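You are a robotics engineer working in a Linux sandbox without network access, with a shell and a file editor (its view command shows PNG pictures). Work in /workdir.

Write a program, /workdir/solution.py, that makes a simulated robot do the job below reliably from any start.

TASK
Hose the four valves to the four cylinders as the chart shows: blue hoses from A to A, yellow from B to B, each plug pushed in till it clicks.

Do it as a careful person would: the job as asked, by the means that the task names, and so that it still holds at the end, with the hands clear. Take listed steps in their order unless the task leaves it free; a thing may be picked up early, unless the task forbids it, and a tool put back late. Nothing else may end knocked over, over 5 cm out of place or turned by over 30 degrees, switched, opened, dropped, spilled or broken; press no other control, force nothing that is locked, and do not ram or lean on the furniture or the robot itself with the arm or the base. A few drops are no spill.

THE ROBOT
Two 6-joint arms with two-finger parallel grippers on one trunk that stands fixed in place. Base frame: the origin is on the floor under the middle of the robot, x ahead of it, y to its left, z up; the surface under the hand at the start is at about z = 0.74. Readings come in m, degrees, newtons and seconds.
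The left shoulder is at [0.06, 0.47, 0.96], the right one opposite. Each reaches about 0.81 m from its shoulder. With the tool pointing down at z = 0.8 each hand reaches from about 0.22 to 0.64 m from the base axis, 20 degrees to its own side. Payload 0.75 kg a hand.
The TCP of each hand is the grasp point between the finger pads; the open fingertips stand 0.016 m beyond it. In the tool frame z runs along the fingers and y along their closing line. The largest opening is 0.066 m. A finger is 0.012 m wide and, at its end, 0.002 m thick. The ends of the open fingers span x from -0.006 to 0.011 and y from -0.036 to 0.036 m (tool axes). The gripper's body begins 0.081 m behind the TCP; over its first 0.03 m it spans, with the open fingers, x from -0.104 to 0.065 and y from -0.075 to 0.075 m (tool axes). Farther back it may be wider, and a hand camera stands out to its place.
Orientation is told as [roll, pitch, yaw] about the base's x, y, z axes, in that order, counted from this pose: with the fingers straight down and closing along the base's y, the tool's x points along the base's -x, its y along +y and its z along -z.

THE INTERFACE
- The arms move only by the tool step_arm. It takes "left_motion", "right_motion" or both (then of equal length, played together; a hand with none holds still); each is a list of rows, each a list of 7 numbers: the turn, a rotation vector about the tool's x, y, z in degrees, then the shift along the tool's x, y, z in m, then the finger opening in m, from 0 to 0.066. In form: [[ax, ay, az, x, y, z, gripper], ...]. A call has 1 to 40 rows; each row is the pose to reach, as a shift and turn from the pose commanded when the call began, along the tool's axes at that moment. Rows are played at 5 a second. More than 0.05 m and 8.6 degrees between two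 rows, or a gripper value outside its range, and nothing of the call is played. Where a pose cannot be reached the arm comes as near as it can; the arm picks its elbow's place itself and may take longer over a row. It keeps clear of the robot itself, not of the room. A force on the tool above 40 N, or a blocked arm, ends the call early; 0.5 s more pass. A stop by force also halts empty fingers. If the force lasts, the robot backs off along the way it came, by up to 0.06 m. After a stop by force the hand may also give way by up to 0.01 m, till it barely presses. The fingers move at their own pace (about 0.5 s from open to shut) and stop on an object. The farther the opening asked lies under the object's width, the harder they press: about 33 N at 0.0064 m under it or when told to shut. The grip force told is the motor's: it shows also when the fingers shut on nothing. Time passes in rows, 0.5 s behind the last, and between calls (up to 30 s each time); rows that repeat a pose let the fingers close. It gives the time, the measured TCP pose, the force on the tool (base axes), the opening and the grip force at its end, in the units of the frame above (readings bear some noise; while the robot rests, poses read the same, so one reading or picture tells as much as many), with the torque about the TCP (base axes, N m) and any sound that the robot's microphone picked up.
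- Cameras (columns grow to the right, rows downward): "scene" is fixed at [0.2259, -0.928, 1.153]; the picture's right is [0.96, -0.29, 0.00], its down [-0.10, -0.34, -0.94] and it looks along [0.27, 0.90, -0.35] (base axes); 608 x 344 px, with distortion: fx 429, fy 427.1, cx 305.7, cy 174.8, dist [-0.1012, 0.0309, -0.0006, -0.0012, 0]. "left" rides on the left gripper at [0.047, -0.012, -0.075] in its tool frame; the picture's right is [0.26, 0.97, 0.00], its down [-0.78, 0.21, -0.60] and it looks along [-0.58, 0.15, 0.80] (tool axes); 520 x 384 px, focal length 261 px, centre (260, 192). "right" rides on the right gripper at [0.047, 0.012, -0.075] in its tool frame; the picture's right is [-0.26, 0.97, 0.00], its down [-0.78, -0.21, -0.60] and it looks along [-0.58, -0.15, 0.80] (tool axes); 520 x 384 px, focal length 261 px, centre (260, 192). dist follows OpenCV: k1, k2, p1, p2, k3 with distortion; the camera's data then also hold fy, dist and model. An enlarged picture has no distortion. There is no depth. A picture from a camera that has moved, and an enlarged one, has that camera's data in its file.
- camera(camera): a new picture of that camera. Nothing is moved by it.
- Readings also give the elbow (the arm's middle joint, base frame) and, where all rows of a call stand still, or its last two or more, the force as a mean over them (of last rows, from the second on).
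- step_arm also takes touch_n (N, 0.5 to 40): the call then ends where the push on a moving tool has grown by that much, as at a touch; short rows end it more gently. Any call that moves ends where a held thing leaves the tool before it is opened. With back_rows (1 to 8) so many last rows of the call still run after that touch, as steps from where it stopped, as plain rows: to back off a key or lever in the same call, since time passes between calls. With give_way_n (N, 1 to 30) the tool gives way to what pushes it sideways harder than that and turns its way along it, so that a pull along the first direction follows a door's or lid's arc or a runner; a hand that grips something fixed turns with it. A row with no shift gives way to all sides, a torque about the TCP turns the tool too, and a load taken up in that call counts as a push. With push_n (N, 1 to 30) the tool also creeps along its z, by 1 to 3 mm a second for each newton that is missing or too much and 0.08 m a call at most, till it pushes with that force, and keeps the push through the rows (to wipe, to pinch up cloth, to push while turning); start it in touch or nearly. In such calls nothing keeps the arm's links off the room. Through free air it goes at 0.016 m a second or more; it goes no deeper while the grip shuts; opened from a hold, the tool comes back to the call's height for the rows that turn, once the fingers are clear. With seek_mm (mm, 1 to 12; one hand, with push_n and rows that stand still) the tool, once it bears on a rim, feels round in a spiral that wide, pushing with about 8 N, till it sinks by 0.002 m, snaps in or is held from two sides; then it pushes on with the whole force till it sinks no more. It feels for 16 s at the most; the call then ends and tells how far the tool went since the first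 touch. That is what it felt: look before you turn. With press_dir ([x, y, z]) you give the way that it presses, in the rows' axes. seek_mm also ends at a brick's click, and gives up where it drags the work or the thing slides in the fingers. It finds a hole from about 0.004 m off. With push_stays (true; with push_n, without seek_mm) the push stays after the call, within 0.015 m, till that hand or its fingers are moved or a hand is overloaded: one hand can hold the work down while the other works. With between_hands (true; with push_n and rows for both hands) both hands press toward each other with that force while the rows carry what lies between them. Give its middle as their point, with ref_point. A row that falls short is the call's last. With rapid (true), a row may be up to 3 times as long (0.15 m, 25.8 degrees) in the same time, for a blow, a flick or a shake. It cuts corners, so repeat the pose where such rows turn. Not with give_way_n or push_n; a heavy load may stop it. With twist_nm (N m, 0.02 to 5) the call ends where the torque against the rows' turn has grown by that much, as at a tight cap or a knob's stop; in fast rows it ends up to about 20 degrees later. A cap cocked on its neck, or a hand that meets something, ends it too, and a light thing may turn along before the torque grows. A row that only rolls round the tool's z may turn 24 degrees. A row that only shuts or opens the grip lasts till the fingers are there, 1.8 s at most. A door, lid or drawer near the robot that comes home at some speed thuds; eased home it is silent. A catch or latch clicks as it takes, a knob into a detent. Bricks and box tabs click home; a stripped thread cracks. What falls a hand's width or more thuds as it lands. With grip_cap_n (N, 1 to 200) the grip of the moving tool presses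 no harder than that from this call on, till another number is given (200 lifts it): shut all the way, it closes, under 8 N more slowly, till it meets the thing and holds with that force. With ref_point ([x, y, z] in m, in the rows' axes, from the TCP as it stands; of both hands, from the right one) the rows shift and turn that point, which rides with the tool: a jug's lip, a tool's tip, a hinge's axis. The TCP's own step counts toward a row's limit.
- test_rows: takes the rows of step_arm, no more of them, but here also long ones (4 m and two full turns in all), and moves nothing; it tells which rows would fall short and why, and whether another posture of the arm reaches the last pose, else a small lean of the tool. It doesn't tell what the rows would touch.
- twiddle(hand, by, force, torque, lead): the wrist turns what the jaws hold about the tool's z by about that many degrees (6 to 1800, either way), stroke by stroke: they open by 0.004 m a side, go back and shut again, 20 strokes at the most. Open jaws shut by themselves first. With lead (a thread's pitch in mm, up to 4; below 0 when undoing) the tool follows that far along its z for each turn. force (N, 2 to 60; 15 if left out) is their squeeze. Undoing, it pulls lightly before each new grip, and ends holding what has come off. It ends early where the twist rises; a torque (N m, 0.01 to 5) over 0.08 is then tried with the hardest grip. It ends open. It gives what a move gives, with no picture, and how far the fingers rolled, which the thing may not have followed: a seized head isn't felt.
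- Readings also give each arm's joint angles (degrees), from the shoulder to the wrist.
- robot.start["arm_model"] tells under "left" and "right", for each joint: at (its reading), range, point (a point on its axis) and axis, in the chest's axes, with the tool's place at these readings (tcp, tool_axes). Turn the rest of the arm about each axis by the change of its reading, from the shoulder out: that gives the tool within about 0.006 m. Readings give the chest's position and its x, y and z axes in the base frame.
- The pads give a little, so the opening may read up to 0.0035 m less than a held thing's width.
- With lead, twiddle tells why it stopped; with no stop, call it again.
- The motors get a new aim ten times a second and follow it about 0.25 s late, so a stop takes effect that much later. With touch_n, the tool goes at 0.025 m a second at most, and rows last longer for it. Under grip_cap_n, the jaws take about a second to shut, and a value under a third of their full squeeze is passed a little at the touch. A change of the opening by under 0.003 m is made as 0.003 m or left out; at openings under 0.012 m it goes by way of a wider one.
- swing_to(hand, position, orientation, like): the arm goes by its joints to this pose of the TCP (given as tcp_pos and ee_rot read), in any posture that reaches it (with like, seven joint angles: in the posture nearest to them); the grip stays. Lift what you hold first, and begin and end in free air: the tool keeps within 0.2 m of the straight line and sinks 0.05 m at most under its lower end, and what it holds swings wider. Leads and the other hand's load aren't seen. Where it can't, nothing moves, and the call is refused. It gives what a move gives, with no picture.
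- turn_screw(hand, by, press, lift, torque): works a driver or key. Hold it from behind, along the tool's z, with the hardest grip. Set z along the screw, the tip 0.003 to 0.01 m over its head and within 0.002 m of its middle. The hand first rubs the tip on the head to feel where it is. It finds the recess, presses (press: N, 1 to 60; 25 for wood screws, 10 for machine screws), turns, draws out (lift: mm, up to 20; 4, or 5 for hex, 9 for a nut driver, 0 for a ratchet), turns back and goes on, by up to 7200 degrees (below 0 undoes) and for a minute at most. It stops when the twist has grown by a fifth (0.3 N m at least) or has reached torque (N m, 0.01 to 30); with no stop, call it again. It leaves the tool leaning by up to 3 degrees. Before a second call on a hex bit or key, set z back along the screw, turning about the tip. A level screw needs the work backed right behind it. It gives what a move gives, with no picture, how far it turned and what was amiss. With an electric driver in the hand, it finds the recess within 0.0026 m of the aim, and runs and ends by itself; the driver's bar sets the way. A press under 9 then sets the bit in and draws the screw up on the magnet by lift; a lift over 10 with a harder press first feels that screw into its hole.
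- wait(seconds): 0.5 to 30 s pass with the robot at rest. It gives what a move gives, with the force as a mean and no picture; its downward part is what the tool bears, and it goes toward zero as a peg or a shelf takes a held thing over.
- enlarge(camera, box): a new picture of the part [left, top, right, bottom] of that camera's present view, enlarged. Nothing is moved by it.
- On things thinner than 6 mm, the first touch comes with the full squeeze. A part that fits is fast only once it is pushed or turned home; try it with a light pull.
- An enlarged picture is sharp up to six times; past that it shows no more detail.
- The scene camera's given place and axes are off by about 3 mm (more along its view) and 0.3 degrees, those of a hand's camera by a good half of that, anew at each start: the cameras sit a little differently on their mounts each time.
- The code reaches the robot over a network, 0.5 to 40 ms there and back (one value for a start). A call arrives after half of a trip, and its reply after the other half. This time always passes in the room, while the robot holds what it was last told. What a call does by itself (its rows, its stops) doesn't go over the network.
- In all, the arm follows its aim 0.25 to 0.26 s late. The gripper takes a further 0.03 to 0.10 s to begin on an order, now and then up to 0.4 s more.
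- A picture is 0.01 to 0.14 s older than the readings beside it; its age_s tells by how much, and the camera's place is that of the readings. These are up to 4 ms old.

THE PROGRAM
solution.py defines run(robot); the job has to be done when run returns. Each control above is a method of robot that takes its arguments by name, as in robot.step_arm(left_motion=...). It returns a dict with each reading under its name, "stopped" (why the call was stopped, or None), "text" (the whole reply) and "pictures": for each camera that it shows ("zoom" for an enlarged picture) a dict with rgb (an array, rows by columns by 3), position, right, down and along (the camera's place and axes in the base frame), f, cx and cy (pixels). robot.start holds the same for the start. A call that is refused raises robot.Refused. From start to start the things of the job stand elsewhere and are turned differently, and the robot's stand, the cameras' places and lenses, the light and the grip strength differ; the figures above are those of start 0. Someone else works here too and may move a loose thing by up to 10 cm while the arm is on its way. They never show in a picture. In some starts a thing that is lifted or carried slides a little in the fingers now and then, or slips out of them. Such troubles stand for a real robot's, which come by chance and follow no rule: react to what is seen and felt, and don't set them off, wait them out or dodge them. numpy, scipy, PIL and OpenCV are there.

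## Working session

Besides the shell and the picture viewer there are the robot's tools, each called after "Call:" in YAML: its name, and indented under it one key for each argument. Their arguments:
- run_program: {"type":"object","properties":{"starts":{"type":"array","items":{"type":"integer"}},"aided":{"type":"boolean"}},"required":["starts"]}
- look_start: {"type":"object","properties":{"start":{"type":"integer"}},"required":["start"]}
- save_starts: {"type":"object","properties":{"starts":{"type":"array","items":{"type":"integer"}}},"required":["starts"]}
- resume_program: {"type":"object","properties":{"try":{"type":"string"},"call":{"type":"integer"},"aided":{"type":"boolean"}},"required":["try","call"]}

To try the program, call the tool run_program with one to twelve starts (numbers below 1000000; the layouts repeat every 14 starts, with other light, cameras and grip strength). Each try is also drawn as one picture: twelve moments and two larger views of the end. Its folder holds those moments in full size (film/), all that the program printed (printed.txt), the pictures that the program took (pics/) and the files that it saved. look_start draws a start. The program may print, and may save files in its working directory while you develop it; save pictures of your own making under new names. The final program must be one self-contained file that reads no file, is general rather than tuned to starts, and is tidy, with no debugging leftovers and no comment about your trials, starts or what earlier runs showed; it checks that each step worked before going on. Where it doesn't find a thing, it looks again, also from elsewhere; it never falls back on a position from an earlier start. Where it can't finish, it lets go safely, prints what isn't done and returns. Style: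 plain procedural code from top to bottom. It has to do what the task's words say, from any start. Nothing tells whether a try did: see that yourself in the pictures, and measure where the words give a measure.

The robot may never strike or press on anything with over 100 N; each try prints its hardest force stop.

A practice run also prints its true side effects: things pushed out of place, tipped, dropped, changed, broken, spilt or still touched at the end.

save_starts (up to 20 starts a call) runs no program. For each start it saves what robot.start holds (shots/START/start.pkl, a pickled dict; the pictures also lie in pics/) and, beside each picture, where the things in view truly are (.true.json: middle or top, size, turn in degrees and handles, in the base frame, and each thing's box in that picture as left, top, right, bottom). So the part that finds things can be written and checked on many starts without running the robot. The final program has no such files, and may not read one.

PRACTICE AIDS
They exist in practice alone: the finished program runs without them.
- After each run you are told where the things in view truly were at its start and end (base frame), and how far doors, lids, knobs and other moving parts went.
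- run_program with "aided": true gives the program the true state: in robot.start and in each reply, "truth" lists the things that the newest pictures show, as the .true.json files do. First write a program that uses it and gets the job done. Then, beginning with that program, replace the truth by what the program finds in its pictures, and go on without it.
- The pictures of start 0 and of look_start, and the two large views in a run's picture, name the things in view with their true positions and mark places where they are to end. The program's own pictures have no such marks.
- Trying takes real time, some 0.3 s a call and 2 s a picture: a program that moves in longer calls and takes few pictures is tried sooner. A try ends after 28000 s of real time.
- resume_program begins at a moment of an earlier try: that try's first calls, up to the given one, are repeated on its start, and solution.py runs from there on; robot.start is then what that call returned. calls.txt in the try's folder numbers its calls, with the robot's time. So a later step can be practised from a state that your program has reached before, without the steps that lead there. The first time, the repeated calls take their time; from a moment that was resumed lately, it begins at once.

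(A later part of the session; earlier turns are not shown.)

View /workdir/m.png

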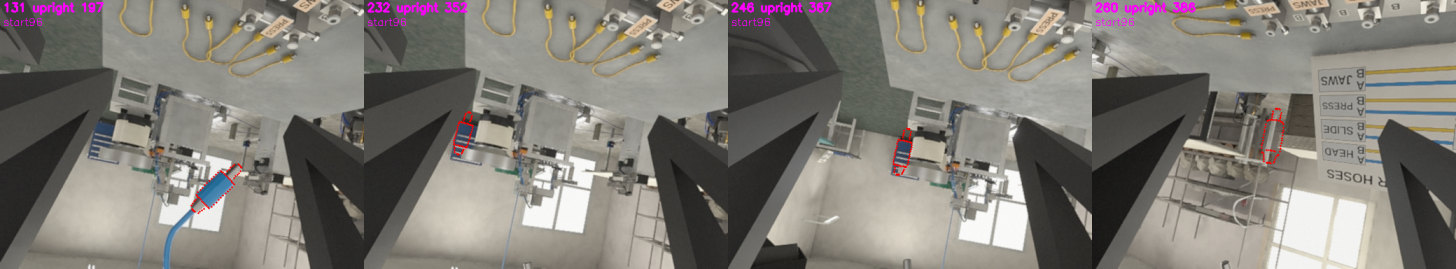

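```bash
cd /workdir && wc -l src/*.py && cat src/a_arm.py && cat src/e_steps.py
```

```text
  441 src/a_arm.py
  221 src/b_plate.py
  229 src/c_plug.py
  165 src/e_steps.py
  523 src/f_job.py
  124 src/g_chart.py
   85 src/h_run.py
 1788 total
"""Hoses four valves to four cylinders with two arms.

Both arms are first calibrated against the plate, so that they work in one true frame. For each
hose, one hand takes a plug off the table and lets the other plug hang, the second hand takes that
one, and each hand pushes its plug home. Lengths are in metres and angles in degrees.
"""
import functools
import itertools
from types import SimpleNamespace

import cv2
import numpy as np
from scipy.optimize import least_squares, linear_sum_assignment
from scipy.spatial.transform import Rotation

MM = 0.001
TABLE = 0.74
UP = np.array([0.0, 0.0, 1.0])
HANDS = ("left", "right")
OTHER = {"left": "right", "right": "left"}
SIDE = {"left": 1, "right": -1}

job = SimpleNamespace()


class Setback(Exception):
    """A step didn't work; the job goes on from the state that things are in."""

    def __init__(self, text, weight=1):
        super().__init__(text)
        self.weight = weight


# ---------------------------------------------------------------- geometry

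def unit(v):
    v = np.asarray(v, float)
    return v / np.linalg.norm(v, axis=-1, keepdims=True)


def rot_y(angle):
    c, s = np.cos(np.radians(angle)), np.sin(np.radians(angle))
    return np.array([[c, 0, s], [0, 1, 0], [-s, 0, c]])


def rot_z(angle):
    c, s = np.cos(np.radians(angle)), np.sin(np.radians(angle))
    return np.array([[c, -s, 0], [s, c, 0], [0, 0, 1]])


def rot(vector):
    return cv2.Rodrigues(np.radians(np.asarray(vector, float)))[0]


def turn(A, B):
    """The rotation vector that takes axes A to axes B, in A's axes."""
    return Rotation.from_matrix(A.T @ B).as_rotvec(degrees=True)


def angle_between(a, b):
    return np.degrees(np.arccos(np.clip(unit(a) @ unit(b), -1, 1)))


def level(azimuth):
    return rot_z(azimuth)[:, 0]


def azimuth_of(v):
    return np.degrees(np.arctan2(v[1], v[0]))


def wrap(angle):
    return (angle + 180) % 360 - 180


def slanted(axis, toward, slant):
    """Tool axes whose z leans from `axis` toward `toward`, with the camera on the side of `axis`."""
    toward = unit(toward - axis * (axis @ toward))
    c, s = np.cos(np.radians(slant)), np.sin(np.radians(slant))
    x, z = s * axis - c * toward, c * axis + s * toward
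    return np.c_[x, np.cross(z, x), z]


# ---------------------------------------------------------------- the arms

UPPER_ARM, FOREARM, HAND_LENGTH = np.array([0.0595, 0, 0.3]), 0.3, 0.1998
JOINT_LOW = np.array([-170, -100, 25, -170, 12, -170])
JOINT_HIGH = np.array([170, 68, 172, 170, 122, 170])
JOINT_PLAY = np.array([0.22, 0.1, 0.5, 0.17, 0.17, 0.23])
JOINT_SAG = np.array([0, 2.4, 1.4, 3.8, 2.1, 0])  # degrees for a metre of lever
JOINT_STIFFNESS = np.array([43, 220, 227, 62, 56, 10.4])  # N m for a radian
TOOL_DOWN = np.diag([-1.0, 1.0, -1.0])
WIDE_OPEN = 0.066


def shoulder(hand):
    return np.array([0.06, 0.47 * SIDE[hand], 0.96])


def heading(hand, point):
    return azimuth_of(point - shoulder(hand))


def read_pose(hand, q):
    """The tool pose that the robot reports at joint readings q."""
    s = -SIDE[hand]
    R = rot_z(s * q[0]) @ rot_y(q[1])
    p = shoulder(hand) + R @ UPPER_ARM
    R = R @ rot_y(q[2])
    p = p + R[:, 2] * FOREARM
    R = R @ rot_z(s * q[3]) @ rot_y(q[4]) @ rot_z(s * q[5])
    return p + R[:, 2] * HAND_LENGTH, R


def read_joints(hand, p, R):
    """Both wrist postures that give this reported pose; none if it is out of reach."""
    s, upper = -SIDE[hand], np.linalg.norm(UPPER_ARM)
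    w = p - R[:, 2] * HAND_LENGTH - shoulder(hand)
    cosine = (w @ w - upper ** 2 - FOREARM ** 2) / (2 * upper * FOREARM)
    if abs(cosine) > 1:
        return []
    bend, crank = np.arccos(cosine), np.arctan2(UPPER_ARM[0], UPPER_ARM[2])
    lift = np.arctan2(np.hypot(w[0], w[1]), w[2]) - np.arctan2(FOREARM * np.sin(bend), upper + FOREARM * cosine)
    yaw, pitch, elbow = azimuth_of(w), np.degrees(lift - crank), np.degrees(bend + crank)
    M = (rot_z(yaw) @ rot_y(pitch + elbow)).T @ R
    swivel, wrist, roll = azimuth_of(M[:, 2]), angle_between(M[:, 2], UP), azimuth_of([-M[2, 0], M[2, 1]])
    return [np.array([s * yaw, pitch, elbow, s * wrap(swivel + flip), sign * wrist, s * wrap(roll + flip)])
            for flip, sign in ((0, 1), (180, -1))]


def nearest(postures, q):
    return min(postures, key=lambda c: np.abs(c - q).sum())


def true_pose(hand, q, errors=None):
    """The tool's true pose; errors are six joint offsets and the shift and turn of the shoulder."""
    e = job.arm[hand].errors if errors is None else errors
    p, R = read_pose(hand, q + e[:6])
    B = rot(e[9:12])
    return shoulder(hand) + e[6:9] * MM + B @ (p - shoulder(hand)), B @ R


def posture(hand, p, R):
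    """The joint readings, with the wrist bent the usual way, that put the tool truly at this pose; or None."""
    e = job.arm[hand].errors
    B = rot(e[9:12])
    found = read_joints(hand, shoulder(hand) + B.T @ (p - shoulder(hand) - e[6:9] * MM), B.T @ R)
    return found[0] - e[:6] if found else None


def reach(hand, p, R):
    q = posture(hand, p, R)
    if ease(q) < -6:
        raise Setback("a pose is out of reach")
    return q


def near(hand, p, R):
    """An easy posture at or near a pose in free air."""
    outward = level(heading(hand, p))
    shifts = sorted(np.arange(-0.12, 0.1, 0.015), key=abs)
    return reach(hand, max((p + s * outward for s in shifts), key=lambda p: min(ease(posture(hand, p, R)), 4)), R)


def ease(q):
    """By how many degrees a posture keeps off the joints' ends, the full stretch and the wrist's dead point."""
    return -np.inf if q is None else min((q - JOINT_LOW).min(), (JOINT_HIGH - q).min())


def reported(hand):
    R = Rotation.from_euler("xyz", job.reply[hand + "_ee_rot"], degrees=True).as_matrix() @ TOOL_DOWN
    return np.array(job.reply[hand + "_tcp_pos"]), R


def joints(hand):
    q = np.delete(job.reply[hand + "_joint angles"], 2)
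    return nearest(read_joints(hand, *reported(hand)) or [q], q)


def pose(hand):
    return true_pose(hand, joints(hand))


def opening(hand):
    return job.reply[hand + "_opening"]


def jacobian(hand, q):
    """The tool's shift and turn for a radian of each joint."""
    p, R = read_pose(hand, q)
    moved = [read_pose(hand, q + np.degrees(d)) for d in 1e-5 * np.eye(6)]
    return np.array([np.r_[a - p, (A @ R.T)[[2, 0, 1], [1, 2, 0]]] for a, A in moved]).T / 1e-5


def lead(hand, q, way=0):
    """How far the command has to lead the joints against gravity, and against friction when they turn that way."""
    lever = jacobian(hand, q)[2]
    return JOINT_SAG * lever + way * (JOINT_PLAY + [0, 1.17 * abs(lever[1]), 0, 0, 0, 0])


# ---------------------------------------------------------------- motion

def order(control, **arguments):
    try:
        job.reply = getattr(job.robot, control)(**arguments)
    except job.robot.Refused as refusal:
        raise Setback(f"{control} was refused: {refusal}")
    job.sounds += job.reply.get("heard") or ""
    extra()  #DEV


def play(paths):
    """Plays lists of commanded joint angles, one list for each moving hand."""
    length = max(len(path) for path in paths.values())
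    for first in range(0, length, 40):
        motions, ends = {}, {}
        for hand, path in paths.items():
            arm, path = job.arm[hand], (list(path) + [path[-1]] * length)[first:min(first + 40, length)]
            p0, R0 = read_pose(hand, arm.command)
            motions[hand + "_motion"] = [np.r_[turn(R0, R), R0.T @ (p - p0), arm.opening].tolist()
                                         for p, R in (read_pose(hand, q) for q in path)]
            ends[hand] = path[-1]
        check_gap(paths, first)  #DEV
        order("step_arm", **motions)
        for hand in paths:
            job.arm[hand].command = ends[hand]
        note('play', ends)  #DEV
        if job.reply["stopped"] or "commanded pose" in job.reply["text"] or "short" in job.reply["text"]:
            for hand in paths:
                job.arm[hand].command, job.arm[hand].in_step = joints(hand) + lead(hand, joints(hand)), False
            raise Setback(job.reply["stopped"] or "the arm fell short")
    for hand in paths:  #DEV
        if np.abs(job.arm[hand].command - joints(hand)).max() > 15: dbg('BRANCH', hand, job.arm[hand].command, joints(hand))  #DEV


def swing(hand, q):
    """Goes to a posture by a move that also makes the commanded pose known."""
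    command = q + lead(hand, q)
    p, R = read_pose(hand, command)
    angles = Rotation.from_matrix(R @ TOOL_DOWN).as_euler("xyz", degrees=True)
    order("swing_to", hand=hand, position=p.tolist(), orientation=angles.tolist(),
          like=np.insert(command, 2, 0).tolist())
    job.arm[hand].in_step = not job.reply["stopped"]
    job.arm[hand].command = command if job.arm[hand].in_step else joints(hand)


def get_in_step(hand):
    """After a stop the commanded pose is known only roughly; in free air this makes it known again."""
    if not job.arm[hand].in_step:
        swing(hand, joints(hand))


def row_size(hand, start, end, step):
    (a, A), (b, B) = read_pose(hand, start), read_pose(hand, end)
    return max(np.linalg.norm(b - a) / step, np.linalg.norm(turn(A, B)) / 8, np.abs(end - start).max() / 12)


def rows_needed(hand, start, end, step):
    path = np.linspace(start, end, 5)
    return int(4.2 * max(row_size(hand, a, b, step) for a, b in zip(path, path[1:]))) + 1


def straight(hand, start, end, count):
    """Postures between two that keep the TCP on a straight line while the wrist's joints turn evenly."""
    path = np.linspace(start, end, count + 1)[1:]
    for q, goal in zip(path, np.linspace(read_pose(hand, start)[0], read_pose(hand, end)[0], count + 1)[1:]):
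        for _ in range(3):
            J = jacobian(hand, q)[:3, :3]
            q[:3] += np.degrees(np.linalg.solve(J.T @ J + 0.003 * np.eye(3), J.T @ (goal - read_pose(hand, q)[0])))
            q[:3] = np.clip(q[:3], np.minimum(JOINT_LOW, end)[:3], np.maximum(JOINT_HIGH, end)[:3])
    return path


def travel(routes, step=0.035):
    """Moves one or both arms through lists of postures, leg by leg in step with each other."""
    paths = {hand: [job.arm[hand].command] for hand in routes}
    for leg in range(max(len(route) for route in routes.values())):
        ends = {hand: route[min(leg, len(route) - 1)] for hand, route in routes.items()}
        ends = {hand: q + lead(hand, q) for hand, q in ends.items()}
        count = max(rows_needed(hand, paths[hand][-1], ends[hand], step) for hand in routes)
        while True:
            legs = {hand: [path[-1], *straight(hand, path[-1], ends[hand], count)] for hand, path in paths.items()}
            if all(row_size(hand, a, b, 1.3 * step) < 1 for hand in legs for a, b in zip(legs[hand], legs[hand][1:])):
                break
            count += count // 4 + 1
        for hand, path in paths.items():
            path.extend(legs[hand][1:])
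            job.arm[hand].bias = np.zeros(6)
    play({hand: path[1:] + path[-1:] for hand, path in paths.items()})


def follow(hand, route, step=0.008):
    """Moves an arm closely through postures, making up for each joint's friction."""
    arm, last = job.arm[hand], joints(hand)
    path = [arm.command]
    for goal in route:
        arm.way = np.where(np.abs(goal - last) > 0.02, np.sign(goal - last), arm.way)
        for q in np.linspace(last, goal, rows_needed(hand, last, goal, step) + 1)[1:]:
            end = q + lead(hand, q, arm.way) + arm.bias
            path.extend(np.linspace(path[-1], end, rows_needed(hand, path[-1], end, 0.03) + 1)[1:])
        last = goal
    play({hand: path[1:] + path[-1:]})


def settle(hand, p, R, along):
    """Comes to a true pose with each joint turning the way it will go on along that direction."""
    goal = reach(hand, p, R)
    run_up = goal - 0.4 * np.where(reach(hand, p - 0.005 * along, R) <= goal, 1, -1)
    follow(hand, [run_up, (run_up + goal) / 2, goal], 0.012)
    note('settle', hand, (pose(hand)[0] - p) * 1000, joints(hand) - goal)  #DEV
    job.arm[hand].bias += 0.4 * np.clip(goal - joints(hand), -1, 1)


def pressing(hand, q, point, force):
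    """The command that leads the joints past a posture so far that an upward force, and no twist, bears on a point."""
    J = jacobian(hand, q)
    torques = J.T @ np.r_[force * UP, np.cross(point - true_pose(hand, q)[0], force * UP)]
    way = np.linalg.solve(J.T @ J + 1e-4 * np.eye(6), J[2]) * np.sign(force)
    return q + lead(hand, q, np.clip(way / 0.7, -1, 1)) + np.degrees(torques / JOINT_STIFFNESS)


def press(hand, q, point, force, rows=3):
    arm = job.arm[hand]
    end = pressing(hand, q, point, force) + arm.bias
    rows = max(rows, rows_needed(hand, arm.command, end, 0.015))
    play({hand: np.linspace(arm.command, end, rows + 1)[1:]})


def glide(hand, p, R, step=0.008):
    """Goes in a straight line to a true pose."""
    start, axes = pose(hand)
    count = int(np.linalg.norm(p - start) / step) + 1
    follow(hand, [reach(hand, start + k * (p - start), axes @ rot(k * turn(axes, R)))
                  for k in np.arange(1, count + 1) / count], 1.5 * step)


def grip(hand, width):
    job.arm[hand].opening = width
    play({hand: [job.arm[hand].command] * 3})


def pause(seconds):
    order("wait", seconds=seconds)


def begin(robot):
    job.robot, job.reply, job.arm = robot, robot.start, {}
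    job.sounds, job.finder, job.tried = "", {}, []
    job.seated, job.standing = set(), set()
    for hand in HANDS:
        p, R = reported(hand)
        picture = robot.start["pictures"][hand]
        mount = R.T @ (picture["position"] - p), R.T @ view_of(picture)[1]
        job.arm[hand] = SimpleNamespace(command=joints(hand), opening=WIDE_OPEN, way=np.zeros(6), bias=np.zeros(6),
                                        in_step=False, errors=np.zeros(18), mount=mount, lens=lens_of(picture),
                                        plug=None, seen=False)


# ---------------------------------------------------------------- pictures

def camera_pose(hand, q, errors=None):
    """A hand camera's true place and axes; the last six errors are the shift and turn of its mount."""
    e = job.arm[hand].errors if errors is None else errors
    p, R = true_pose(hand, q, e)
    place, axes = job.arm[hand].mount
    return p + R @ (place + e[12:15] * MM), R @ rot(e[15:18]) @ axes


def lens_of(shot):
    return SimpleNamespace(f=shot["f"], centre=np.array([shot["cx"], shot["cy"]]), size=np.array(shot["rgb"].shape[1::-1]))


def view_of(shot):
    return np.array(shot["position"]), np.c_[shot["right"], shot["down"], shot["along"]]


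def developed(hand, shot):
    """A hand camera's picture with the true pose from which it was taken."""
    place, axes = job.arm[hand].mount
    R = view_of(shot)[1] @ axes.T
    q = nearest(read_joints(hand, shot["position"] - R @ place, R) or [joints(hand)], joints(hand))
    return SimpleNamespace(rgb=shot["rgb"], q=q, camera=camera_pose(hand, q), **vars(lens_of(shot)),
                           n=getattr(job.robot, 'n', 0),  #DEV
                           )


def shoot(hand):
    return developed(hand, job.robot.camera(camera=hand)["pictures"][hand])


def enlarged(camera, lens, place, axes, point, radius):
    """An enlarged shot round a point, or as near to it as the camera sees."""
    x = (point - place) @ axes
    scale = lens.f / max(x[2], MM)
    half = lens.size / 2 * np.clip(2 * radius * scale / lens.size[1], 1 / 6, 1)
    middle = np.clip(x[:2] * scale + lens.centre, half, lens.size - half)
    box = np.rint(np.r_[middle - half, middle + half]).astype(int).tolist()
    return job.robot.enlarge(camera=camera, box=box)["pictures"]["zoom"]


def close_up(hand, point, radius):
    return developed(hand, enlarged(hand, job.arm[hand].lens, *camera_pose(hand, joints(hand)), point, radius))


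def scene_close_up(point, radius):
    whole = job.robot.start["pictures"]["scene"]
    shot = enlarged("scene", lens_of(whole), *view_of(whole), point, radius)
    return SimpleNamespace(rgb=shot["rgb"], camera=view_of(shot), **vars(lens_of(shot)))


def project(picture, points, camera=None):
    place, axes = camera or picture.camera
    x = (points - place) @ axes
    return x[..., :2] / np.maximum(x[..., 2:], 1e-6) * picture.f + picture.centre


def rays(picture, pixels, camera=None):
    return np.c_[(pixels - picture.centre) / picture.f, np.ones(len(pixels))] @ (camera or picture.camera)[1].T


def inside(picture, pixels, margin=0):
    return np.all((pixels > margin) & (pixels < np.array(picture.rgb.shape[1::-1]) - margin), axis=-1)


def smooth(image, sigma):
    return cv2.GaussianBlur(image.astype(np.float32), (0, 0), sigma)


def sample(image, pixels):
    u = np.clip(pixels - 0.5, -9, 9999).astype(np.float32)
    return cv2.remap(image, u[..., 0], u[..., 1], cv2.INTER_LINEAR, borderMode=cv2.BORDER_REPLICATE)


def aimed(hand, R, target, distance, pixel=(0, -60)):
    """Where the tool must be for its camera to see the target at a pixel, counted from the middle."""
    place, axes = job.arm[hand].mount
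    return target - R @ (place + distance * axes @ unit([*pixel, job.arm[hand].lens.f]))


def peak_offset(before, at, after):
    return np.clip(0.5 * (before - after) / np.minimum(before - 2 * at + after, -1e-6), -1, 1)


# ---------------------------------------------------------------- getting ready

# Outer points of the gripper in the tool frame: fingertips, bar, camera and the bracket opposite it.
HULL = np.array([(x, s * y, z) for s in (-1, 1) for x, y, z in (
    (2, 36, 16), (30, 75, -81), (-30, 75, -81), (66, 25, -72), (-104, 21, -98), (-104, 21, -140))]) * MM


def off_platform(hand, command, margin=0.0):
    """Whether a command keeps the gripper clear of the platform that the robot's arms stand on."""
    hull = np.vstack([p + HULL @ R.T for p, R in (read_pose(hand, command), true_pose(hand, command))])
    return np.all((hull[:, 0] > 0.184 + margin) | (hull[:, 2] > 0.855))


def parked(hand):
    p = np.array([0.33, 0.28 * SIDE[hand], 1.04])
    return posture(hand, p, slanted(-UP, level(heading(hand, p)), 15))


def look_from(hand, q):
    job.arm[hand].opening = WIDE_OPEN
    travel({hand: [q]})


def viewpoints(hand, target, count, higher=0.0):
    """Postures, as unlike each other as can be, from which the hand's camera sees the target."""
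    found = []
    for yaw, slant, roll, distance in itertools.product((0, -30, 30), (15, 0, 30, -15), (0, -40, 40, -80, 80),
                                                        (0.33, 0.28)):
        R = slanted(-UP, level(heading(hand, target) + yaw), slant) @ rot_z(roll)
        p = aimed(hand, R, target, distance + higher)
        q, hull = posture(hand, p, R), p + HULL @ R.T
        if ease(q) > 5 and hull[:, 2].min() > TABLE + 0.13 + higher and hull[:, 0].max() < target[0] + 0.12:
            found.append(q)
    chosen = found[:1]
    while len(chosen) < min(count, len(found)):
        chosen.append(max(found, key=lambda q: min(np.linalg.norm((q - c) * [2, 2, 2, 2, 2, 0.7]) for c in chosen)))
    return chosen


def find_plate():
    """Finds the plate and calibrates both arms on it."""
    job.plate, job.views = None, []
    for hand in HANDS:
        swing(hand, parked(hand))
    for hand in HANDS:
        for x, y in ((0.43, 0), (0.4, 0.12), (0.4, -0.12), (0.52, 0), (0.33, 0)):
            target = on_plate(*PLATE_MIDDLE / MM) if job.plate else np.array([x, y, TABLE + 0.04])
            views = viewpoints(hand, target, 1)
            if views:
                look_from(hand, views[0])
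                if note_plate(hand, shoot(hand), rough=True):
                    calibrate()
                    break
        else:
            raise Setback("the plate isn't in sight")
        left_over = viewpoints(hand, on_plate(*PLATE_MIDDLE / MM), 7)[1:]
        while left_over:
            left_over.sort(key=lambda q: np.abs(q - joints(hand)).max())
            look_from(hand, left_over.pop(0))
            picture = shoot(hand)
            if note_plate(hand, picture) or note_plate(hand, picture, rough=True):
                calibrate()
        travel({hand: [parked(hand)]})
    if any(sum(view[0] == hand for view in job.views) < 4 for hand in HANDS):
        raise Setback("the plate shows in too few views")


# ---------------------------------------------------------------- planning

SLANTS = (48, 56)  # between the fingers and a plug that is to be pushed in
STEEP = 90  # takes a plug out of a crowd
FINGERTIP = np.array([7, 0, 16]) * MM
AJAR = 0.024
COLOURS = {"A": "blue", "B": "yellow"}
PORTS = [(kind, k, letter) for kind in ("valve", "cylinder") for k in range(4) for letter in "AB"]


def port_place(port):
    kind, k, letter = port
    if kind == "valve":
        return on_plate(VALVE_X[letter], VALVE_Y[k], VALVE_TOP)
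    return on_plate(CYLINDER_X[letter], CYLINDER_Y[k], CYLINDER_TOP)


def held_at(slant, deeper=0.0):
    """A plug's middle and axis in the tool frame when it is held at this slant."""
    across, _, axis = rot_y(slant).T
    return FINGERTIP - 4 * MM * axis + (deeper + 6 * MM - 9 * MM * across[0]) * across, axis


def upright(held, tip, azimuth, down=-UP):
    """The tool pose that holds a plug with its stem pointing down and ending at `tip`."""
    centre, axis = held
    R = slanted(down, level(azimuth), 90) @ slanted(axis, UP, 90).T
    return tip - R @ (centre + STEM_END * axis), R


def gripper_balls(hand):
    """Middles, in the tool frame, and radii of balls that cover the camera, the bar and the half-open fingers."""
    balls = [(52, -14 * SIDE[hand], -86, 21)] + [(0, y, -105, 32) for y in (-50, 0, 50)]
    balls += [(2.5, s * (AJAR / 2 / MM + 1.5 + 0.22 * back), 16 - back, 5.5 + 0.22 * back)
              for s in (-1, 1) for back in (15, 30, 45, 60)]
    return np.array(balls)[:, :3] * MM, np.array(balls)[:, 3] * MM


def approaches(hand, port, held):
    """Azimuths from which a hand can plug a port, the cost of each, and what a plug in each other port adds."""
    place, others = port_place(port), np.array([port_place(other) for other in PORTS])
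    (middles, radii), elsewhere, found = gripper_balls(hand), np.array([other != port for other in PORTS]), []
    for azimuth in np.arange(-100, 1, 5) * SIDE[hand]:
        p, R = upright(held, place - 0.011 * UP, azimuth)
        room = min(ease(posture(hand, p + height * UP, R)) for height in (0, 0.06))
        if room < 0 or not off_platform(hand, pressing(hand, posture(hand, p, R), place, -30)):
            continue
        offsets = (p + middles @ R.T)[:, None] - others

        def crowding(height, radius):
            gaps = np.hypot(np.linalg.norm(offsets[..., :2], axis=2), np.maximum(offsets[..., 2] - height, 0))
            return np.maximum(6 - ((gaps - radii[:, None]).min(0) - radius) / MM, 0) ** 2

        sight = np.linspace(place, p + R @ job.arm[hand].mount[0], 12)[3:, None, :2] - others[:, :2]
        hiding = np.maximum(14 - np.linalg.norm(sight, axis=2).min(0) / MM, 0) ** 2
        added = (crowding(0.024, SLEEVE_RADIUS) + 0.05 * crowding(0.06, 0.004) + hiding) * elsewhere
        strain = 0.3 * max(12 - room, 0) ** 2 + 0.001 * (azimuth - heading(hand, place)) ** 2
        found.append((azimuth, strain + crowding(-0.008, 0.008).clip(0, 400) @ elsewhere, added))
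    return [np.array(column) for column in zip(*found)]


def best_approach(options, taken):
    """The cost and azimuth of the best approach while these ports have plugs in them."""
    if not options:
        return 1e6, None
    azimuths, costs, added = options
    costs = costs + added @ [port in taken for port in PORTS]
    return costs.min(), azimuths[costs.argmin()]


def plan(links):
    """Orders the hoses so that the hands meet no earlier plug; gives (hand, port, slant) twice for each.

    The B hoses come last, as they sag onto the A ports between their ends."""
    options = {(hand, port, slant): approaches(hand, port, held_at(slant))
               for hand in HANDS for link in links for port in link for slant in SLANTS}

    def end(hand, port, taken):
        cost, slant = min((best_approach(options[hand, port, slant], taken)[0] + 4 * (slant - SLANTS[0]), slant)
                          for slant in SLANTS)
        return cost, (hand, port, slant)

    @functools.cache
    def rest(left):
        if not left:
            return 0, []
        taken, choices = set(job.seated).union(*(link for link in links if link not in left)), []
        for link in [link for link in left if link[0][2] == "A"] or left:
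            later_cost, later = rest(tuple(other for other in left if other != link))
            for hand, ports in itertools.product(HANDS, (link, link[::-1])):
                first, second = end(hand, ports[0], taken), end(OTHER[hand], ports[1], taken | {ports[0]})
                choices.append((first[0] + second[0] + later_cost, [(first[1], second[1])] + later))
        return min(choices, key=lambda choice: choice[0])

    dbg('plan cost', round(rest(tuple(links))[0]))  #DEV
    return rest(tuple(links))[1]
```

```bash
cd /workdir && cat src/f_job.py
```

```text
# ---------------------------------------------------------------- held plugs

SLACK = 1.7
ABOVE_LOOPS = 0.19  # a laid hose may stand this high over its ports


def plug_of(hand):
    p, R = pose(hand)
    return p + R @ job.arm[hand].plug[0], R @ job.arm[hand].plug[1]


def stem_end(hand):
    centre, axis = plug_of(hand)
    return centre + STEM_END * axis


def in_port(hand, port):
    off = stem_end(hand) - port_place(port)
    return off[2] < -3 * MM and np.linalg.norm(off[:2]) < 8 * MM


def holds(hand):
    return job.arm[hand].plug is not None and opening(hand) > MM


def close_on(hand, centre, axis):
    """Shuts the fingers on a plug, which they bring to their middle plane; False if they get anything else."""
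    p, R = pose(hand)
    job.arm[hand].plug = R.T @ (centre - p) * [1, 0, 1], unit(R.T @ axis * [1, 0, 1])
    grip(hand, 0)
    dbg('closed', hand, opening(hand), describe(hand))  #DEV
    if not 0.009 < opening(hand) < 0.0127:
        let_go(hand)
    return holds(hand)


def let_go(hand):
    job.arm[hand].plug = None
    grip(hand, AJAR)


def back_off(hand):
    p, R = pose(hand)
    follow(hand, [near(hand, p - 0.04 * R[:, 2] + 0.015 * UP, R)], 0.02)


def measure_held(hand, colour):
    """Measures how the plug sits in the fingers and notes whether it was seen there; gives the picture."""
    arm, (p, R), (centre, axis) = job.arm[hand], pose(hand), plug_of(hand)
    picture = close_up(hand, centre + 0.006 * axis, 0.03)

    def fit(shift, tilt):
        start, lean = centre + shift * MM * axis, rot(tilt * R[:, 1]) @ axis
        return fit_plug([picture], colour, start, lean, lambda c, a: np.r_[
            (c - start) @ R / MM / [4, 0.8, 4], np.degrees(a - lean) @ R / [2.5, 1, 2.5]], (p, R))

    c, a, share = fit(0, 0)
    if share < 0.8:
        c, a, share = max((fit(*start) for start in itertools.product((0, 4, -4, 9), (0, 7, -7, 18, -18))),
                          key=lambda found: found[2] - 0.002 * angle_between(found[1], axis))
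        if tail_lead(picture, colour_map(picture, colour), c, a) < -0.1:
            c, a, share = max([(c, a, share)] + [fit(0, tilt) for tilt in (170, 180, 190)], key=lambda found: found[2])
    log('held', hand, picture, colour, c, a)  #DEV
    dbg('held', hand, round(share, 2), np.round((c - centre) @ R * 1000, 1), np.round(np.degrees(a - axis) @ R, 1), opening(hand))  #DEV
    arm.seen = share > 0.45
    if arm.seen:
        arm.plug = R.T @ (c - p), R.T @ a
    return picture


def well_held(hand, port, slack=1):
    """Whether a hand holds a plug so that it can push it into this port; with slack, at least stand it there."""
    if not holds(hand) or not job.arm[hand].seen or opening(hand) < 0.009:
        return False
    centre, axis = job.arm[hand].plug
    slant = np.degrees(np.arctan2(axis[0], axis[2]))
    deeper, _, farther = (centre - held_at(slant)[0]) @ rot_y(slant) / MM
    limits = np.array([14, 6, 7, 400]) * slack
    return np.all(np.abs([slant - 52, deeper, farther, approach(hand, port, (centre, axis))[0]]) < limits)


def approach(hand, port, held):
    return best_approach(approaches(hand, port, held), job.seated | job.standing)


def raised(hand, height):
    p, R = pose(hand)
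    return near(hand, np.r_[p[:2], max(p[2], height)], R)


def park(hand):
    travel({hand: [raised(hand, 0.97), parked(hand)]})


# ---------------------------------------------------------------- taking a hose off the table

LOOKOUTS = ((150, 220), (290, 215), (20, 230), (150, 340), (300, 330), (20, 340), (390, 200), (150, 450))


def grasp_pose(plug, way, slant, yaw, roll):
    axis = way * level(azimuth_of(plug.axis) + yaw)
    R = rot(roll * axis) @ slanted(axis, -UP, slant)
    return plug.centre - R @ held_at(slant, (1.5 - 0.1 * abs(roll)) * MM)[0], R


def awkward(how):
    return how[0] < 0 or how[1] == STEEP


def grasps(hand, plug, wanted):
    """The ways to take a lying plug, each with its cost."""
    found = []
    for how in itertools.product((1, -1), (*SLANTS, STEEP), (0, -10, 10, -20, 20), (0, -8, 8, -16, 16)):
        (_, slant, yaw, roll), (p, R) = how, grasp_pose(plug, *how)
        room = min(ease(posture(hand, p + height * UP, R)) for height in (0, 0.1))
        if room > 0 and off_platform(hand, pressing(hand, posture(hand, p, R), p, -3), 0.005):
            cost = 0.1 * max(10 - room, 0) ** 2 + 0.01 * yaw ** 2 + 0.015 * roll ** 2 + 3 * (slant != wanted)
            found.append((cost + 30 * awkward(how), how))
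    return found


def pick(hand, colour, plug, how):
    p, R = grasp_pose(plug, *how)
    job.arm[hand].opening = AJAR
    travel({hand: [reach(hand, p + height * UP, R) for height in (0.1, 0.04)]})
    picture = close_up(hand, plug.centre, 0.04)
    score, centre, axis = spot_plug(picture, colour, plug.centre, plug.axis, 0.012, (-10, 0, 10))
    centre, axis, share = fit_plug([picture], colour, centre, axis, lying)
    log('pick', hand, picture, colour, centre, axis)  #DEV
    dbg('pick', hand, how, round(score, 2), round(share, 2), np.round((centre - plug.centre) * 1000, 1), axis)  #DEV
    if score < 0.35 or share < 0.5 or angle_between(axis, plug.axis) > 15:
        raise Setback("the plug isn't where it was")
    plug.centre, plug.axis = centre, axis
    p, R = grasp_pose(plug, *how)
    settle(hand, p + 0.018 * UP, R, -UP)
    glide(hand, p, R)
    dbg('at plug', np.round((pose(hand)[0] - p) * 1000, 1))  #DEV
    if np.linalg.norm(pose(hand)[0] - p) > 0.006:
        grip(hand, 2 * AJAR)  # drags aside what the fingers have landed on
        raise Setback("the fingers don't get down to the plug")
    if not close_on(hand, centre, axis):
        raise Setback("the fingers didn't close on the plug alone")
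    glide(hand, p + 0.06 * UP, R, 0.015)


def lay_out(hand, colour, plug, how):
    """Puts a plug that had to be taken awkwardly down again, where it can be taken well."""
    found, shifts, choices = colour_map(plug.picture, colour), np.arange(-0.12, 0.13, 0.03), []
    for x, y, angle in itertools.product(shifts, shifts, range(-150, 151, 30)):
        moved = SimpleNamespace(centre=plug.centre + [x, y, 0], axis=level(azimuth_of(plug.axis) + angle))
        along, across, _ = (moved.centre - job.plate[0]) @ job.plate[1] / MM
        if 40 < along < 280 and 50 < abs(across) - PLATE_HALF_WIDTH < 260:
            down, again = (posture(hand, *grasp_pose(moved, *way)) for way in (how, (1, SLANTS[0], 0, 0)))
            if min(ease(down), ease(again)) > 8 and np.abs(down - joints(hand)).max() < 170:
                # A plug keeps its new direction best if its hose trails behind it.
                cost = 2 * np.hypot(x, y) - [x, y] @ moved.axis[:2] + 0.0005 * abs(angle) - 0.004 * min(ease(again), 25)
                choices.append((cost + 4 * clutter(plug.picture, found, moved.centre, moved.axis, 0.04), moved))
    if choices:
        p, R = grasp_pose(min(choices, key=lambda choice: choice[0])[1], *how)
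        dbg('lay out', p, azimuth_of(min(choices, key=lambda choice: choice[0])[1].axis))  #DEV
        travel({hand: [reach(hand, p + 0.03 * UP, R)]}, step=0.015)
        glide(hand, p + 0.001 * UP, R)
        let_go(hand)
        travel({hand: [raised(hand, p[2] + 0.1)]})


def times_tried(plug, how):
    return sum(np.linalg.norm(plug.centre - spot) < 0.012 and (how[1] == STEEP) == (slant == STEEP)
               for spot, slant in job.tried)


def survey(hand, colour, x, y, slant):
    """Looks at a part of the table; gives the ways to take the plugs that lie there, each with its cost."""
    R = slanted(level(-90 * SIDE[hand]), -UP, SLANTS[0])
    q = posture(hand, aimed(hand, R, on_plate(x, y * SIDE[hand], 6), 0.32, (0, -100)), R)
    if ease(q) < 0:
        return []
    look_from(hand, q)
    picture = shoot(hand)
    log('survey', hand, picture, colour, None, None)  #DEV
    return [(cost + 150 * plug.doubt + 40 * plug.centre[0] + 35 * times_tried(plug, how), plug, how)
            for plug in plugs_on_table(picture, colour) for cost, how in grasps(hand, plug, slant)]


def fetch(colour, slants):
    """Looks for a loose hose of this colour and takes it by a plug."""
    hands = sorted(HANDS, key=lambda hand: hand != job.finder.get(colour))
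    first_looks = LOOKOUTS[:3] if colour in job.finder else LOOKOUTS[:1]
    for lookouts, hand in itertools.product((first_looks, LOOKOUTS), hands):
        for x, y in lookouts:
            choices = survey(hand, colour, x, y, slants[hand])
            if choices:
                _, plug, how = min(choices, key=lambda choice: choice[0])
                job.finder[colour] = hand
                job.tried.append((plug.centre, how[1]))
                pick(hand, colour, plug, how)
                return lay_out(hand, colour, plug, how) if awkward(how) else None
        park(hand)
    raise Setback(f"no loose {colour} hose is in sight and reach", weight=8)


# ---------------------------------------------------------------- taking the second plug

# Azimuths of the holding and the catching hand. A hanging hose bows to one side, and where it bows
# toward the catching hand, that hand's bracket pushes it away; each pair turns the bow another way.
# Under 65 the holder's wrist would roll right round and wind the hose on the fingers.
CATCHES = ((85, 80), (98, 95), (70, 35))


def find_hanging(hand, colour, centre, axis, radius, turns=(0,)):
    """The middle and axis of a plug that hangs within a radius of this place, or None."""
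    picture = close_up(hand, centre, radius + 0.022)
    scales = (0.75, 0.87, 1, 1.15, 1.3) if radius > 0.03 else (0.93, 1, 1.07)
    tilts, spread = ((0, -12, 12), 8) if len(turns) > 1 else ((0,), 3)
    score, start, lean = spot_plug(picture, colour, centre, axis, radius, turns, scales)
    hinge = unit(np.cross(lean, start - picture.camera[0]))

    def fit(guess):
        return fit_plug([picture], colour, start, guess, lambda c, a: np.r_[
            (c - start) / (radius / 3 + 0.002), np.degrees(a - guess) / spread])

    centre, axis, share = max((fit(rot(tilt * hinge) @ lean) for tilt in tilts),
                              key=lambda found: found[2] - 0.002 * angle_between(found[1], axis))
    log('upright', hand, picture, colour, centre, axis)  #DEV
    dbg('upright', hand, round(score, 2), round(share, 2), np.round(centre, 4), np.round(np.degrees(axis[:2])))  #DEV
    return (centre, axis) if score > 0.4 and share > 0.45 else None


def at_rest(hand, colour, site, azimuth):
    """Waits till the hanging plug is still; gives its middle and axis, which leans if the hose is kinked."""
    last, misses = None, 0
    for look in range(14):
        found = last and find_hanging(hand, colour, *last, 0.02, (-8, 0, 8))
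        if found and angle_between(found[1], last[1]) < 4 and \
                np.abs((found[0] - last[0]) @ rot_z(azimuth) * [0.3, 1, 1]).max() < 0.002:
            return found
        last = found or find_hanging(hand, colour, site, -UP, 0.07, range(-45, 46, 15))
        misses += last is None
        if misses == 3:
            break
        pause(0.5 if look < 5 else 2)
    if last is None:
        raise Setback("no hanging plug shows")
    return last


def catching(hand, held, centre, axis, azimuth):
    """The pose that takes a hanging plug; the closing fingers right a small sideways lean themselves."""
    sideways = level(azimuth + 90)
    for righted in (0.17, 0.35, 0.6):
        down = unit(axis - sideways * np.clip(axis @ sideways, -righted, righted))
        p, R = upright(held, centre + STEM_END * down, azimuth, down)
        if ease(posture(hand, p, R)) > 2:
            break
    return p, R


def catch(hand, colour, site, azimuth, held):
    """Closes a hand on the hanging plug from the side."""
    centre, axis = at_rest(hand, colour, site, azimuth)
    dbg('hangs', np.round((centre - site) * 1000), np.round(np.degrees(axis @ rot_z(azimuth))[:2]))  #DEV
    p, R = catching(hand, held, centre, axis, azimuth)
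    forward = R @ np.cross(held[1], [0, 1, 0])
    job.arm[hand].opening = AJAR
    settle(hand, p - 0.03 * forward, R, forward)
    for _ in range(6):
        found = find_hanging(hand, colour, centre, axis, 0.012)
        if not found:
            break
        centre, p = found[0], found[0] - R @ held[0]
        dbg('  off', np.round((p - pose(hand)[0]) @ rot_z(azimuth) * 1000, 1))  #DEV
        if np.any(np.abs((p - pose(hand)[0]) @ rot_z(azimuth)) > np.array([2, 3.5, 2.5]) * MM):
            glide(hand, p, R)
        elif close_on(hand, *found):
            return measure_held(hand, colour)
    raise Setback("the plug keeps out of the fingers")


def hanging(holder):
    """Where a hose's lower plug is to hang, from which azimuth it is taken, and the holding hand's pose."""
    site = np.array([np.clip(on_plate(100, 0, 0)[0], 0.37, 0.41), 0.05 * SIDE[holder], TABLE + 0.26])
    facing, azimuth = SIDE[holder] * np.array(CATCHES[job.offers[holder] % len(CATCHES)])
    R = slanted(level(-facing), -UP, 0)
    centre, axis = job.arm[holder].plug
    return site, azimuth, site + (0.315 + 0.04 * (R @ axis)[2]) * UP + 0.06 * R @ axis * [1, 1, 0] - R @ centre, R


def hand_over(holder, colour, slant):
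    """Lets the hose hang from one hand, above the laid hoses, and takes its lower plug with the other."""
    hand, side = OTHER[holder], SIDE[holder]
    (site, azimuth, over, R), p = hanging(holder), pose(holder)[0]
    job.offers[holder] += 1
    lifted = [raised(holder, 1.05)] if p[2] < 1 and abs(p[1] - job.plate[0][1]) < 0.17 else []
    aside = np.array([np.clip(p[0], 0.32, 0.43), side * np.clip(side * p[1], 0.02, 0.35), over[2]])
    held = held_at(slant, 2 * MM)
    ready, axes = upright(held, site - STEM_END * UP - 0.09 * level(azimuth), azimuth)
    job.arm[hand].opening = WIDE_OPEN
    travel({holder: lifted + [near(holder, aside, R), reach(holder, over, R)],
            hand: [parked(hand)] * (len(lifted) + 1) + [reach(hand, ready, axes)]}, step=0.025)
    pause(1.5)
    measure_held(holder, colour)
    catch(hand, colour, site, azimuth, held)
    travel({holder: [near(holder, over + [0, 0.09 * side, -0.07], R), beside(holder, stem_end(hand) + 0.03 * UP)]})


def hang_from(holder):
    """Brings one end of a hose that both hands hold over the other, and lets go of the lower end."""
    hand, (site, azimuth, over, R) = OTHER[holder], hanging(holder)
    below = near(hand, *upright(held_at(SLANTS[0]), site + 0.04 * UP, azimuth))
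    travel({holder: [raised(holder, 1), near(holder, over + [0, 0.09 * SIDE[holder], -0.07], R), reach(holder, over, R)],
            hand: [raised(hand, 1), below]}, step=0.025)
    let_go(hand)
    back_off(hand)
    park(hand)


def beside(hand, point):
    """The easiest posture that holds the hand's plug upright a little way to its own side of a point."""
    held = job.arm[hand].plug if job.arm[hand].plug[1][0] > 0 else held_at(SLANTS[0])
    tip = point + [0, 0.15 * SIDE[hand], 0]
    poses = [upright(held, tip, -azimuth * SIDE[hand]) for azimuth in range(30, 91, 10)]
    return near(hand, *max(poses, key=lambda pose: min(ease(posture(hand, *pose)), 20) + 3 * abs(pose[1][1, 2])))


# ---------------------------------------------------------------- plugging in

HOSE_SPAN = 0.25  # two upright plugs of one hose can be held this far apart


def hover(hand, port, mate, held):
    """Brings a hand over a port from as high as its hose allows, while the other hand's plug follows.

    Gives the azimuth of its approach."""
    _, azimuth = approach(hand, port, held)
    if azimuth is None:
        raise Setback("the port is out of reach as the plug is held")
    place, height = port_place(port), ABOVE_LOOPS
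    if holds(hand) and mate in job.seated:
        height = min(height, np.sqrt(max(HOSE_SPAN ** 2 - np.sum((place - port_place(mate)) ** 2), 0.08 ** 2)))
    routes = {hand: [near(hand, *upright(held, place + h * UP, azimuth)) for h in (height, 0.06)]}
    if holds(OTHER[hand]):
        routes[OTHER[hand]] = [beside(OTHER[hand], place + h * UP) for h in (ABOVE_LOOPS, 0.16)]
    travel(routes)
    return azimuth


def find_hole(hand, port, azimuth):
    """Feeds the stem of the held plug into a port; gives the place of the port's hole."""
    def over(point, height):
        return upright(job.arm[hand].plug, point + height * MM * UP, azimuth)

    place = hole = port_place(port)
    travel({hand: [reach(hand, *over(place, 30))]})
    for offsets in ((0, 0), (0, 1.3), (0, -1.3), (0, 0), (0.7, -0.7)):
        settle(hand, *over(hole, 7), -UP)
        seen, share = fit_hole(measure_held(hand, COLOURS[port[2]]), place)
        dbg('hole', round(share, 2), np.round((seen - place) @ rot_z(azimuth) * 1000, 1))  #DEV
        LOG[-1]['port'] = seen  #DEV
        if not well_held(hand, port, SLACK):
            raise Setback("the plug has moved in the fingers")
        hole = seen if share > 0.6 else place
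        for offset in offsets:
            aim = hole + offset * MM * level(azimuth)
            settle(hand, *over(aim, 2.5), -UP)
            t0 = (stem_end(hand) - hole) @ rot_z(azimuth) * 1000  #DEV
            follow(hand, [reach(hand, *over(aim, height)) for height in (0, -2)])
            t1 = (stem_end(hand) - hole) @ rot_z(azimuth) * 1000  #DEV
            press(hand, reach(hand, *over(aim, -3)), aim, -9)
            dbg('try', offset, t0.round(1), t1.round(1), np.round((stem_end(hand) - hole) @ rot_z(azimuth) * 1000, 1), np.round(job.reply[hand + '_force'] @ rot_z(azimuth)))  #DEV
            off = stem_end(hand) - hole
            if off[2] < -3.3 * MM and np.linalg.norm(off[:2]) < 4 * MM:
                return hole
            glide(hand, *over(aim, 6))
    raise Setback("the stem doesn't find the hole")


def push_home(hand, port, hole, azimuth):
    """Pushes a plug whose stem is in a hole ever harder, till it clicks or slides in the fingers.

    True if it clicked and its sleeve is down on the collar."""
    q = reach(hand, *upright(job.arm[hand].plug, hole - 0.009 * UP, azimuth))
    start = stem_end(hand)
    for force in (14, 20, 25, 30, 34):
        press(hand, q, hole, -force)
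        dbg('push', force, np.round((stem_end(hand) - hole) @ rot_z(azimuth) * 1000, 1), np.round(job.reply[hand + '_force'] @ rot_z(azimuth)), np.round(joints(hand) - q, 1), job.sounds)  #DEV
        off = stem_end(hand) - start
        if "snap" in job.sounds or off[2] < -0.011 or np.linalg.norm(off[:2]) > 0.0025:
            break
    press(hand, q, hole, -3, 4)
    measure_held(hand, COLOURS[port[2]])
    proud = (plug_of(hand)[0] - hole)[2] - SLEEVE_HALF
    dbg('SEAT', port, job.sounds, np.round((plug_of(hand)[0] - hole) * 1000, 1), job.arm[hand].seen)  #DEV
    if not job.arm[hand].seen:
        return "snap" in job.sounds
    return proud < (1.7 * MM if "snap" in job.sounds else 0)


def take_standing(hand, port, azimuth, held):
    """Closes a hand on the plug that stands in a port; False if there is none."""
    centre = port_place(port) + (SLEEVE_HALF + (port not in job.seated) * 2.5 * MM) * UP
    p, R = upright(held, centre - STEM_END * UP, azimuth)
    job.arm[hand].opening = AJAR
    settle(hand, p - 0.03 * level(azimuth) + 0.004 * UP, R, level(azimuth))
    glide(hand, p, R)
    if close_on(hand, centre, -UP):
        measure_held(hand, COLOURS[port[2]])
    return holds(hand)


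def draw_out(hand, port):
    """Pulls the held plug out of its port, rocking it if it sits tight."""
    (p, R), place = pose(hand), port_place(port)
    for force, tilt in ((8, 0), (16, 0), (23, 0), (23, 6), (23, -6), (25, 9), (25, -9)):
        rocked = rot(tilt * unit(np.cross(UP, R[:, 2])))
        press(hand, reach(hand, place + rocked @ (p - place), rocked @ R), place, force)
        dbg('pull', force, np.round((pose(hand)[0] - p) * 1000, 1), job.reply[hand + '_force'], job.sounds)  #DEV
        if (pose(hand)[0] - p)[2] > 0.007:
            break
    glide(hand, p + max((pose(hand)[0] - p)[2], 0.02) * UP, R)
    measure_held(hand, COLOURS[port[2]])
    if not holds(hand) or in_port(hand, port):
        let_go(hand)
        raise Setback("the plug doesn't come out")
    job.seated.discard(port)
    job.standing.discard(port)
    travel({hand: [near(hand, p + 0.09 * UP, R)]})


def plug_in(hand, port, mate, slant):
    """Seats the plug that a hand holds, or the one that stands loose in the port."""
    held = job.arm[hand].plug if holds(hand) else held_at(slant, 3 * MM)
    dbg('plug_in', hand, port, *approach(hand, port, held), describe(hand))  #DEV
    azimuth, hole = hover(hand, port, mate, held), port_place(port)
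    if holds(hand):
        job.standing.add(port)
        job.sounds = ""
        hole = find_hole(hand, port, azimuth)
    for last_try in (False, False, True):
        if not holds(hand) and not take_standing(hand, port, azimuth, held_at(slant, 3 * MM)):
            job.standing.discard(port)
            raise Setback("the plug is gone")
        before = job.arm[hand].plug[0]
        if push_home(hand, port, hole, azimuth):
            job.standing.discard(port)
            job.seated.add(port)
        elif last_try or np.linalg.norm(job.arm[hand].plug[0] - before) < 2.5 * MM:
            draw_out(hand, port)
            raise Setback("the plug doesn't go home; a hose may lie under it")
        let_go(hand)
        back_off(hand)
        if port in job.seated:
            return park(hand)
        setback('regrip')  #DEV


def unplug(hand, port, mate, slant):
    held = held_at(slant, 3 * MM)
    if not take_standing(hand, port, hover(hand, port, mate, held), held):
        raise Setback("the fingers don't get hold of a seated plug")
    draw_out(hand, port)


# ---------------------------------------------------------------- the job

def next_step(ends):
    """Takes the next step toward a laid hose; its ends are (hand, port, slant) in the order of plugging."""
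    colour, slants = COLOURS[ends[0][1][2]], {hand: slant for hand, _, slant in ends}
    holders = [hand for hand in HANDS if holds(hand)]
    (hand, port, slant), (other, mate, other_slant) = sorted(ends, key=lambda end: end[1] in job.seated)
    if port in job.standing and hand not in holders:
        plug_in(hand, port, mate, slant)
    elif mate in job.seated:
        if well_held(hand, port, SLACK):
            plug_in(hand, port, mate, slant)
        else:
            unplug(other, mate, port, other_slant)
    elif not holders:
        fetch(colour, slants)
    elif len(holders) == 1:
        hand_over(holders[0], colour, slants[OTHER[holders[0]]])
    elif ill_held := [hand for hand, port, _ in ends if not well_held(hand, port)]:
        dbg('ILL HELD', ill_held, [describe(h) for h in ill_held])  #DEV
        hang_from(OTHER[ill_held[0]])
    else:
        plug_in(hand, port, mate, slant)


def recover(ends):
    """Brings the hands into free air after a setback."""
    for hand, port, _ in ends:
        try:
            if holds(hand) and in_port(hand, port):
                let_go(hand)
            if holds(hand):
                job.standing.discard(port)
                job.seated.discard(port)
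                travel({hand: [raised(hand, 0.87)]})
                get_in_step(hand)
                measure_held(hand, COLOURS[port[2]])
            elif np.abs(joints(hand) - parked(hand)).max() > 5 or not job.arm[hand].in_step:
                let_go(hand)
                back_off(hand)
                park(hand)
                get_in_step(hand)
        except Setback as again:
            dbg('IN RECOVER', again)  #DEV
            continue


def connect(ends):
    """Lays one hose, going on from each setback as long as that makes sense."""
    patience, job.offers = 20, dict.fromkeys(HANDS, 0)
    while patience > 0 and not all(port in job.seated for _, port, _ in ends):
        try:
            patience -= 0.5
            next_step(ends)
        except Setback as trouble:
            setback(trouble)  #DEV
            patience -= trouble.weight
            recover(ends)
    return patience > 0
```

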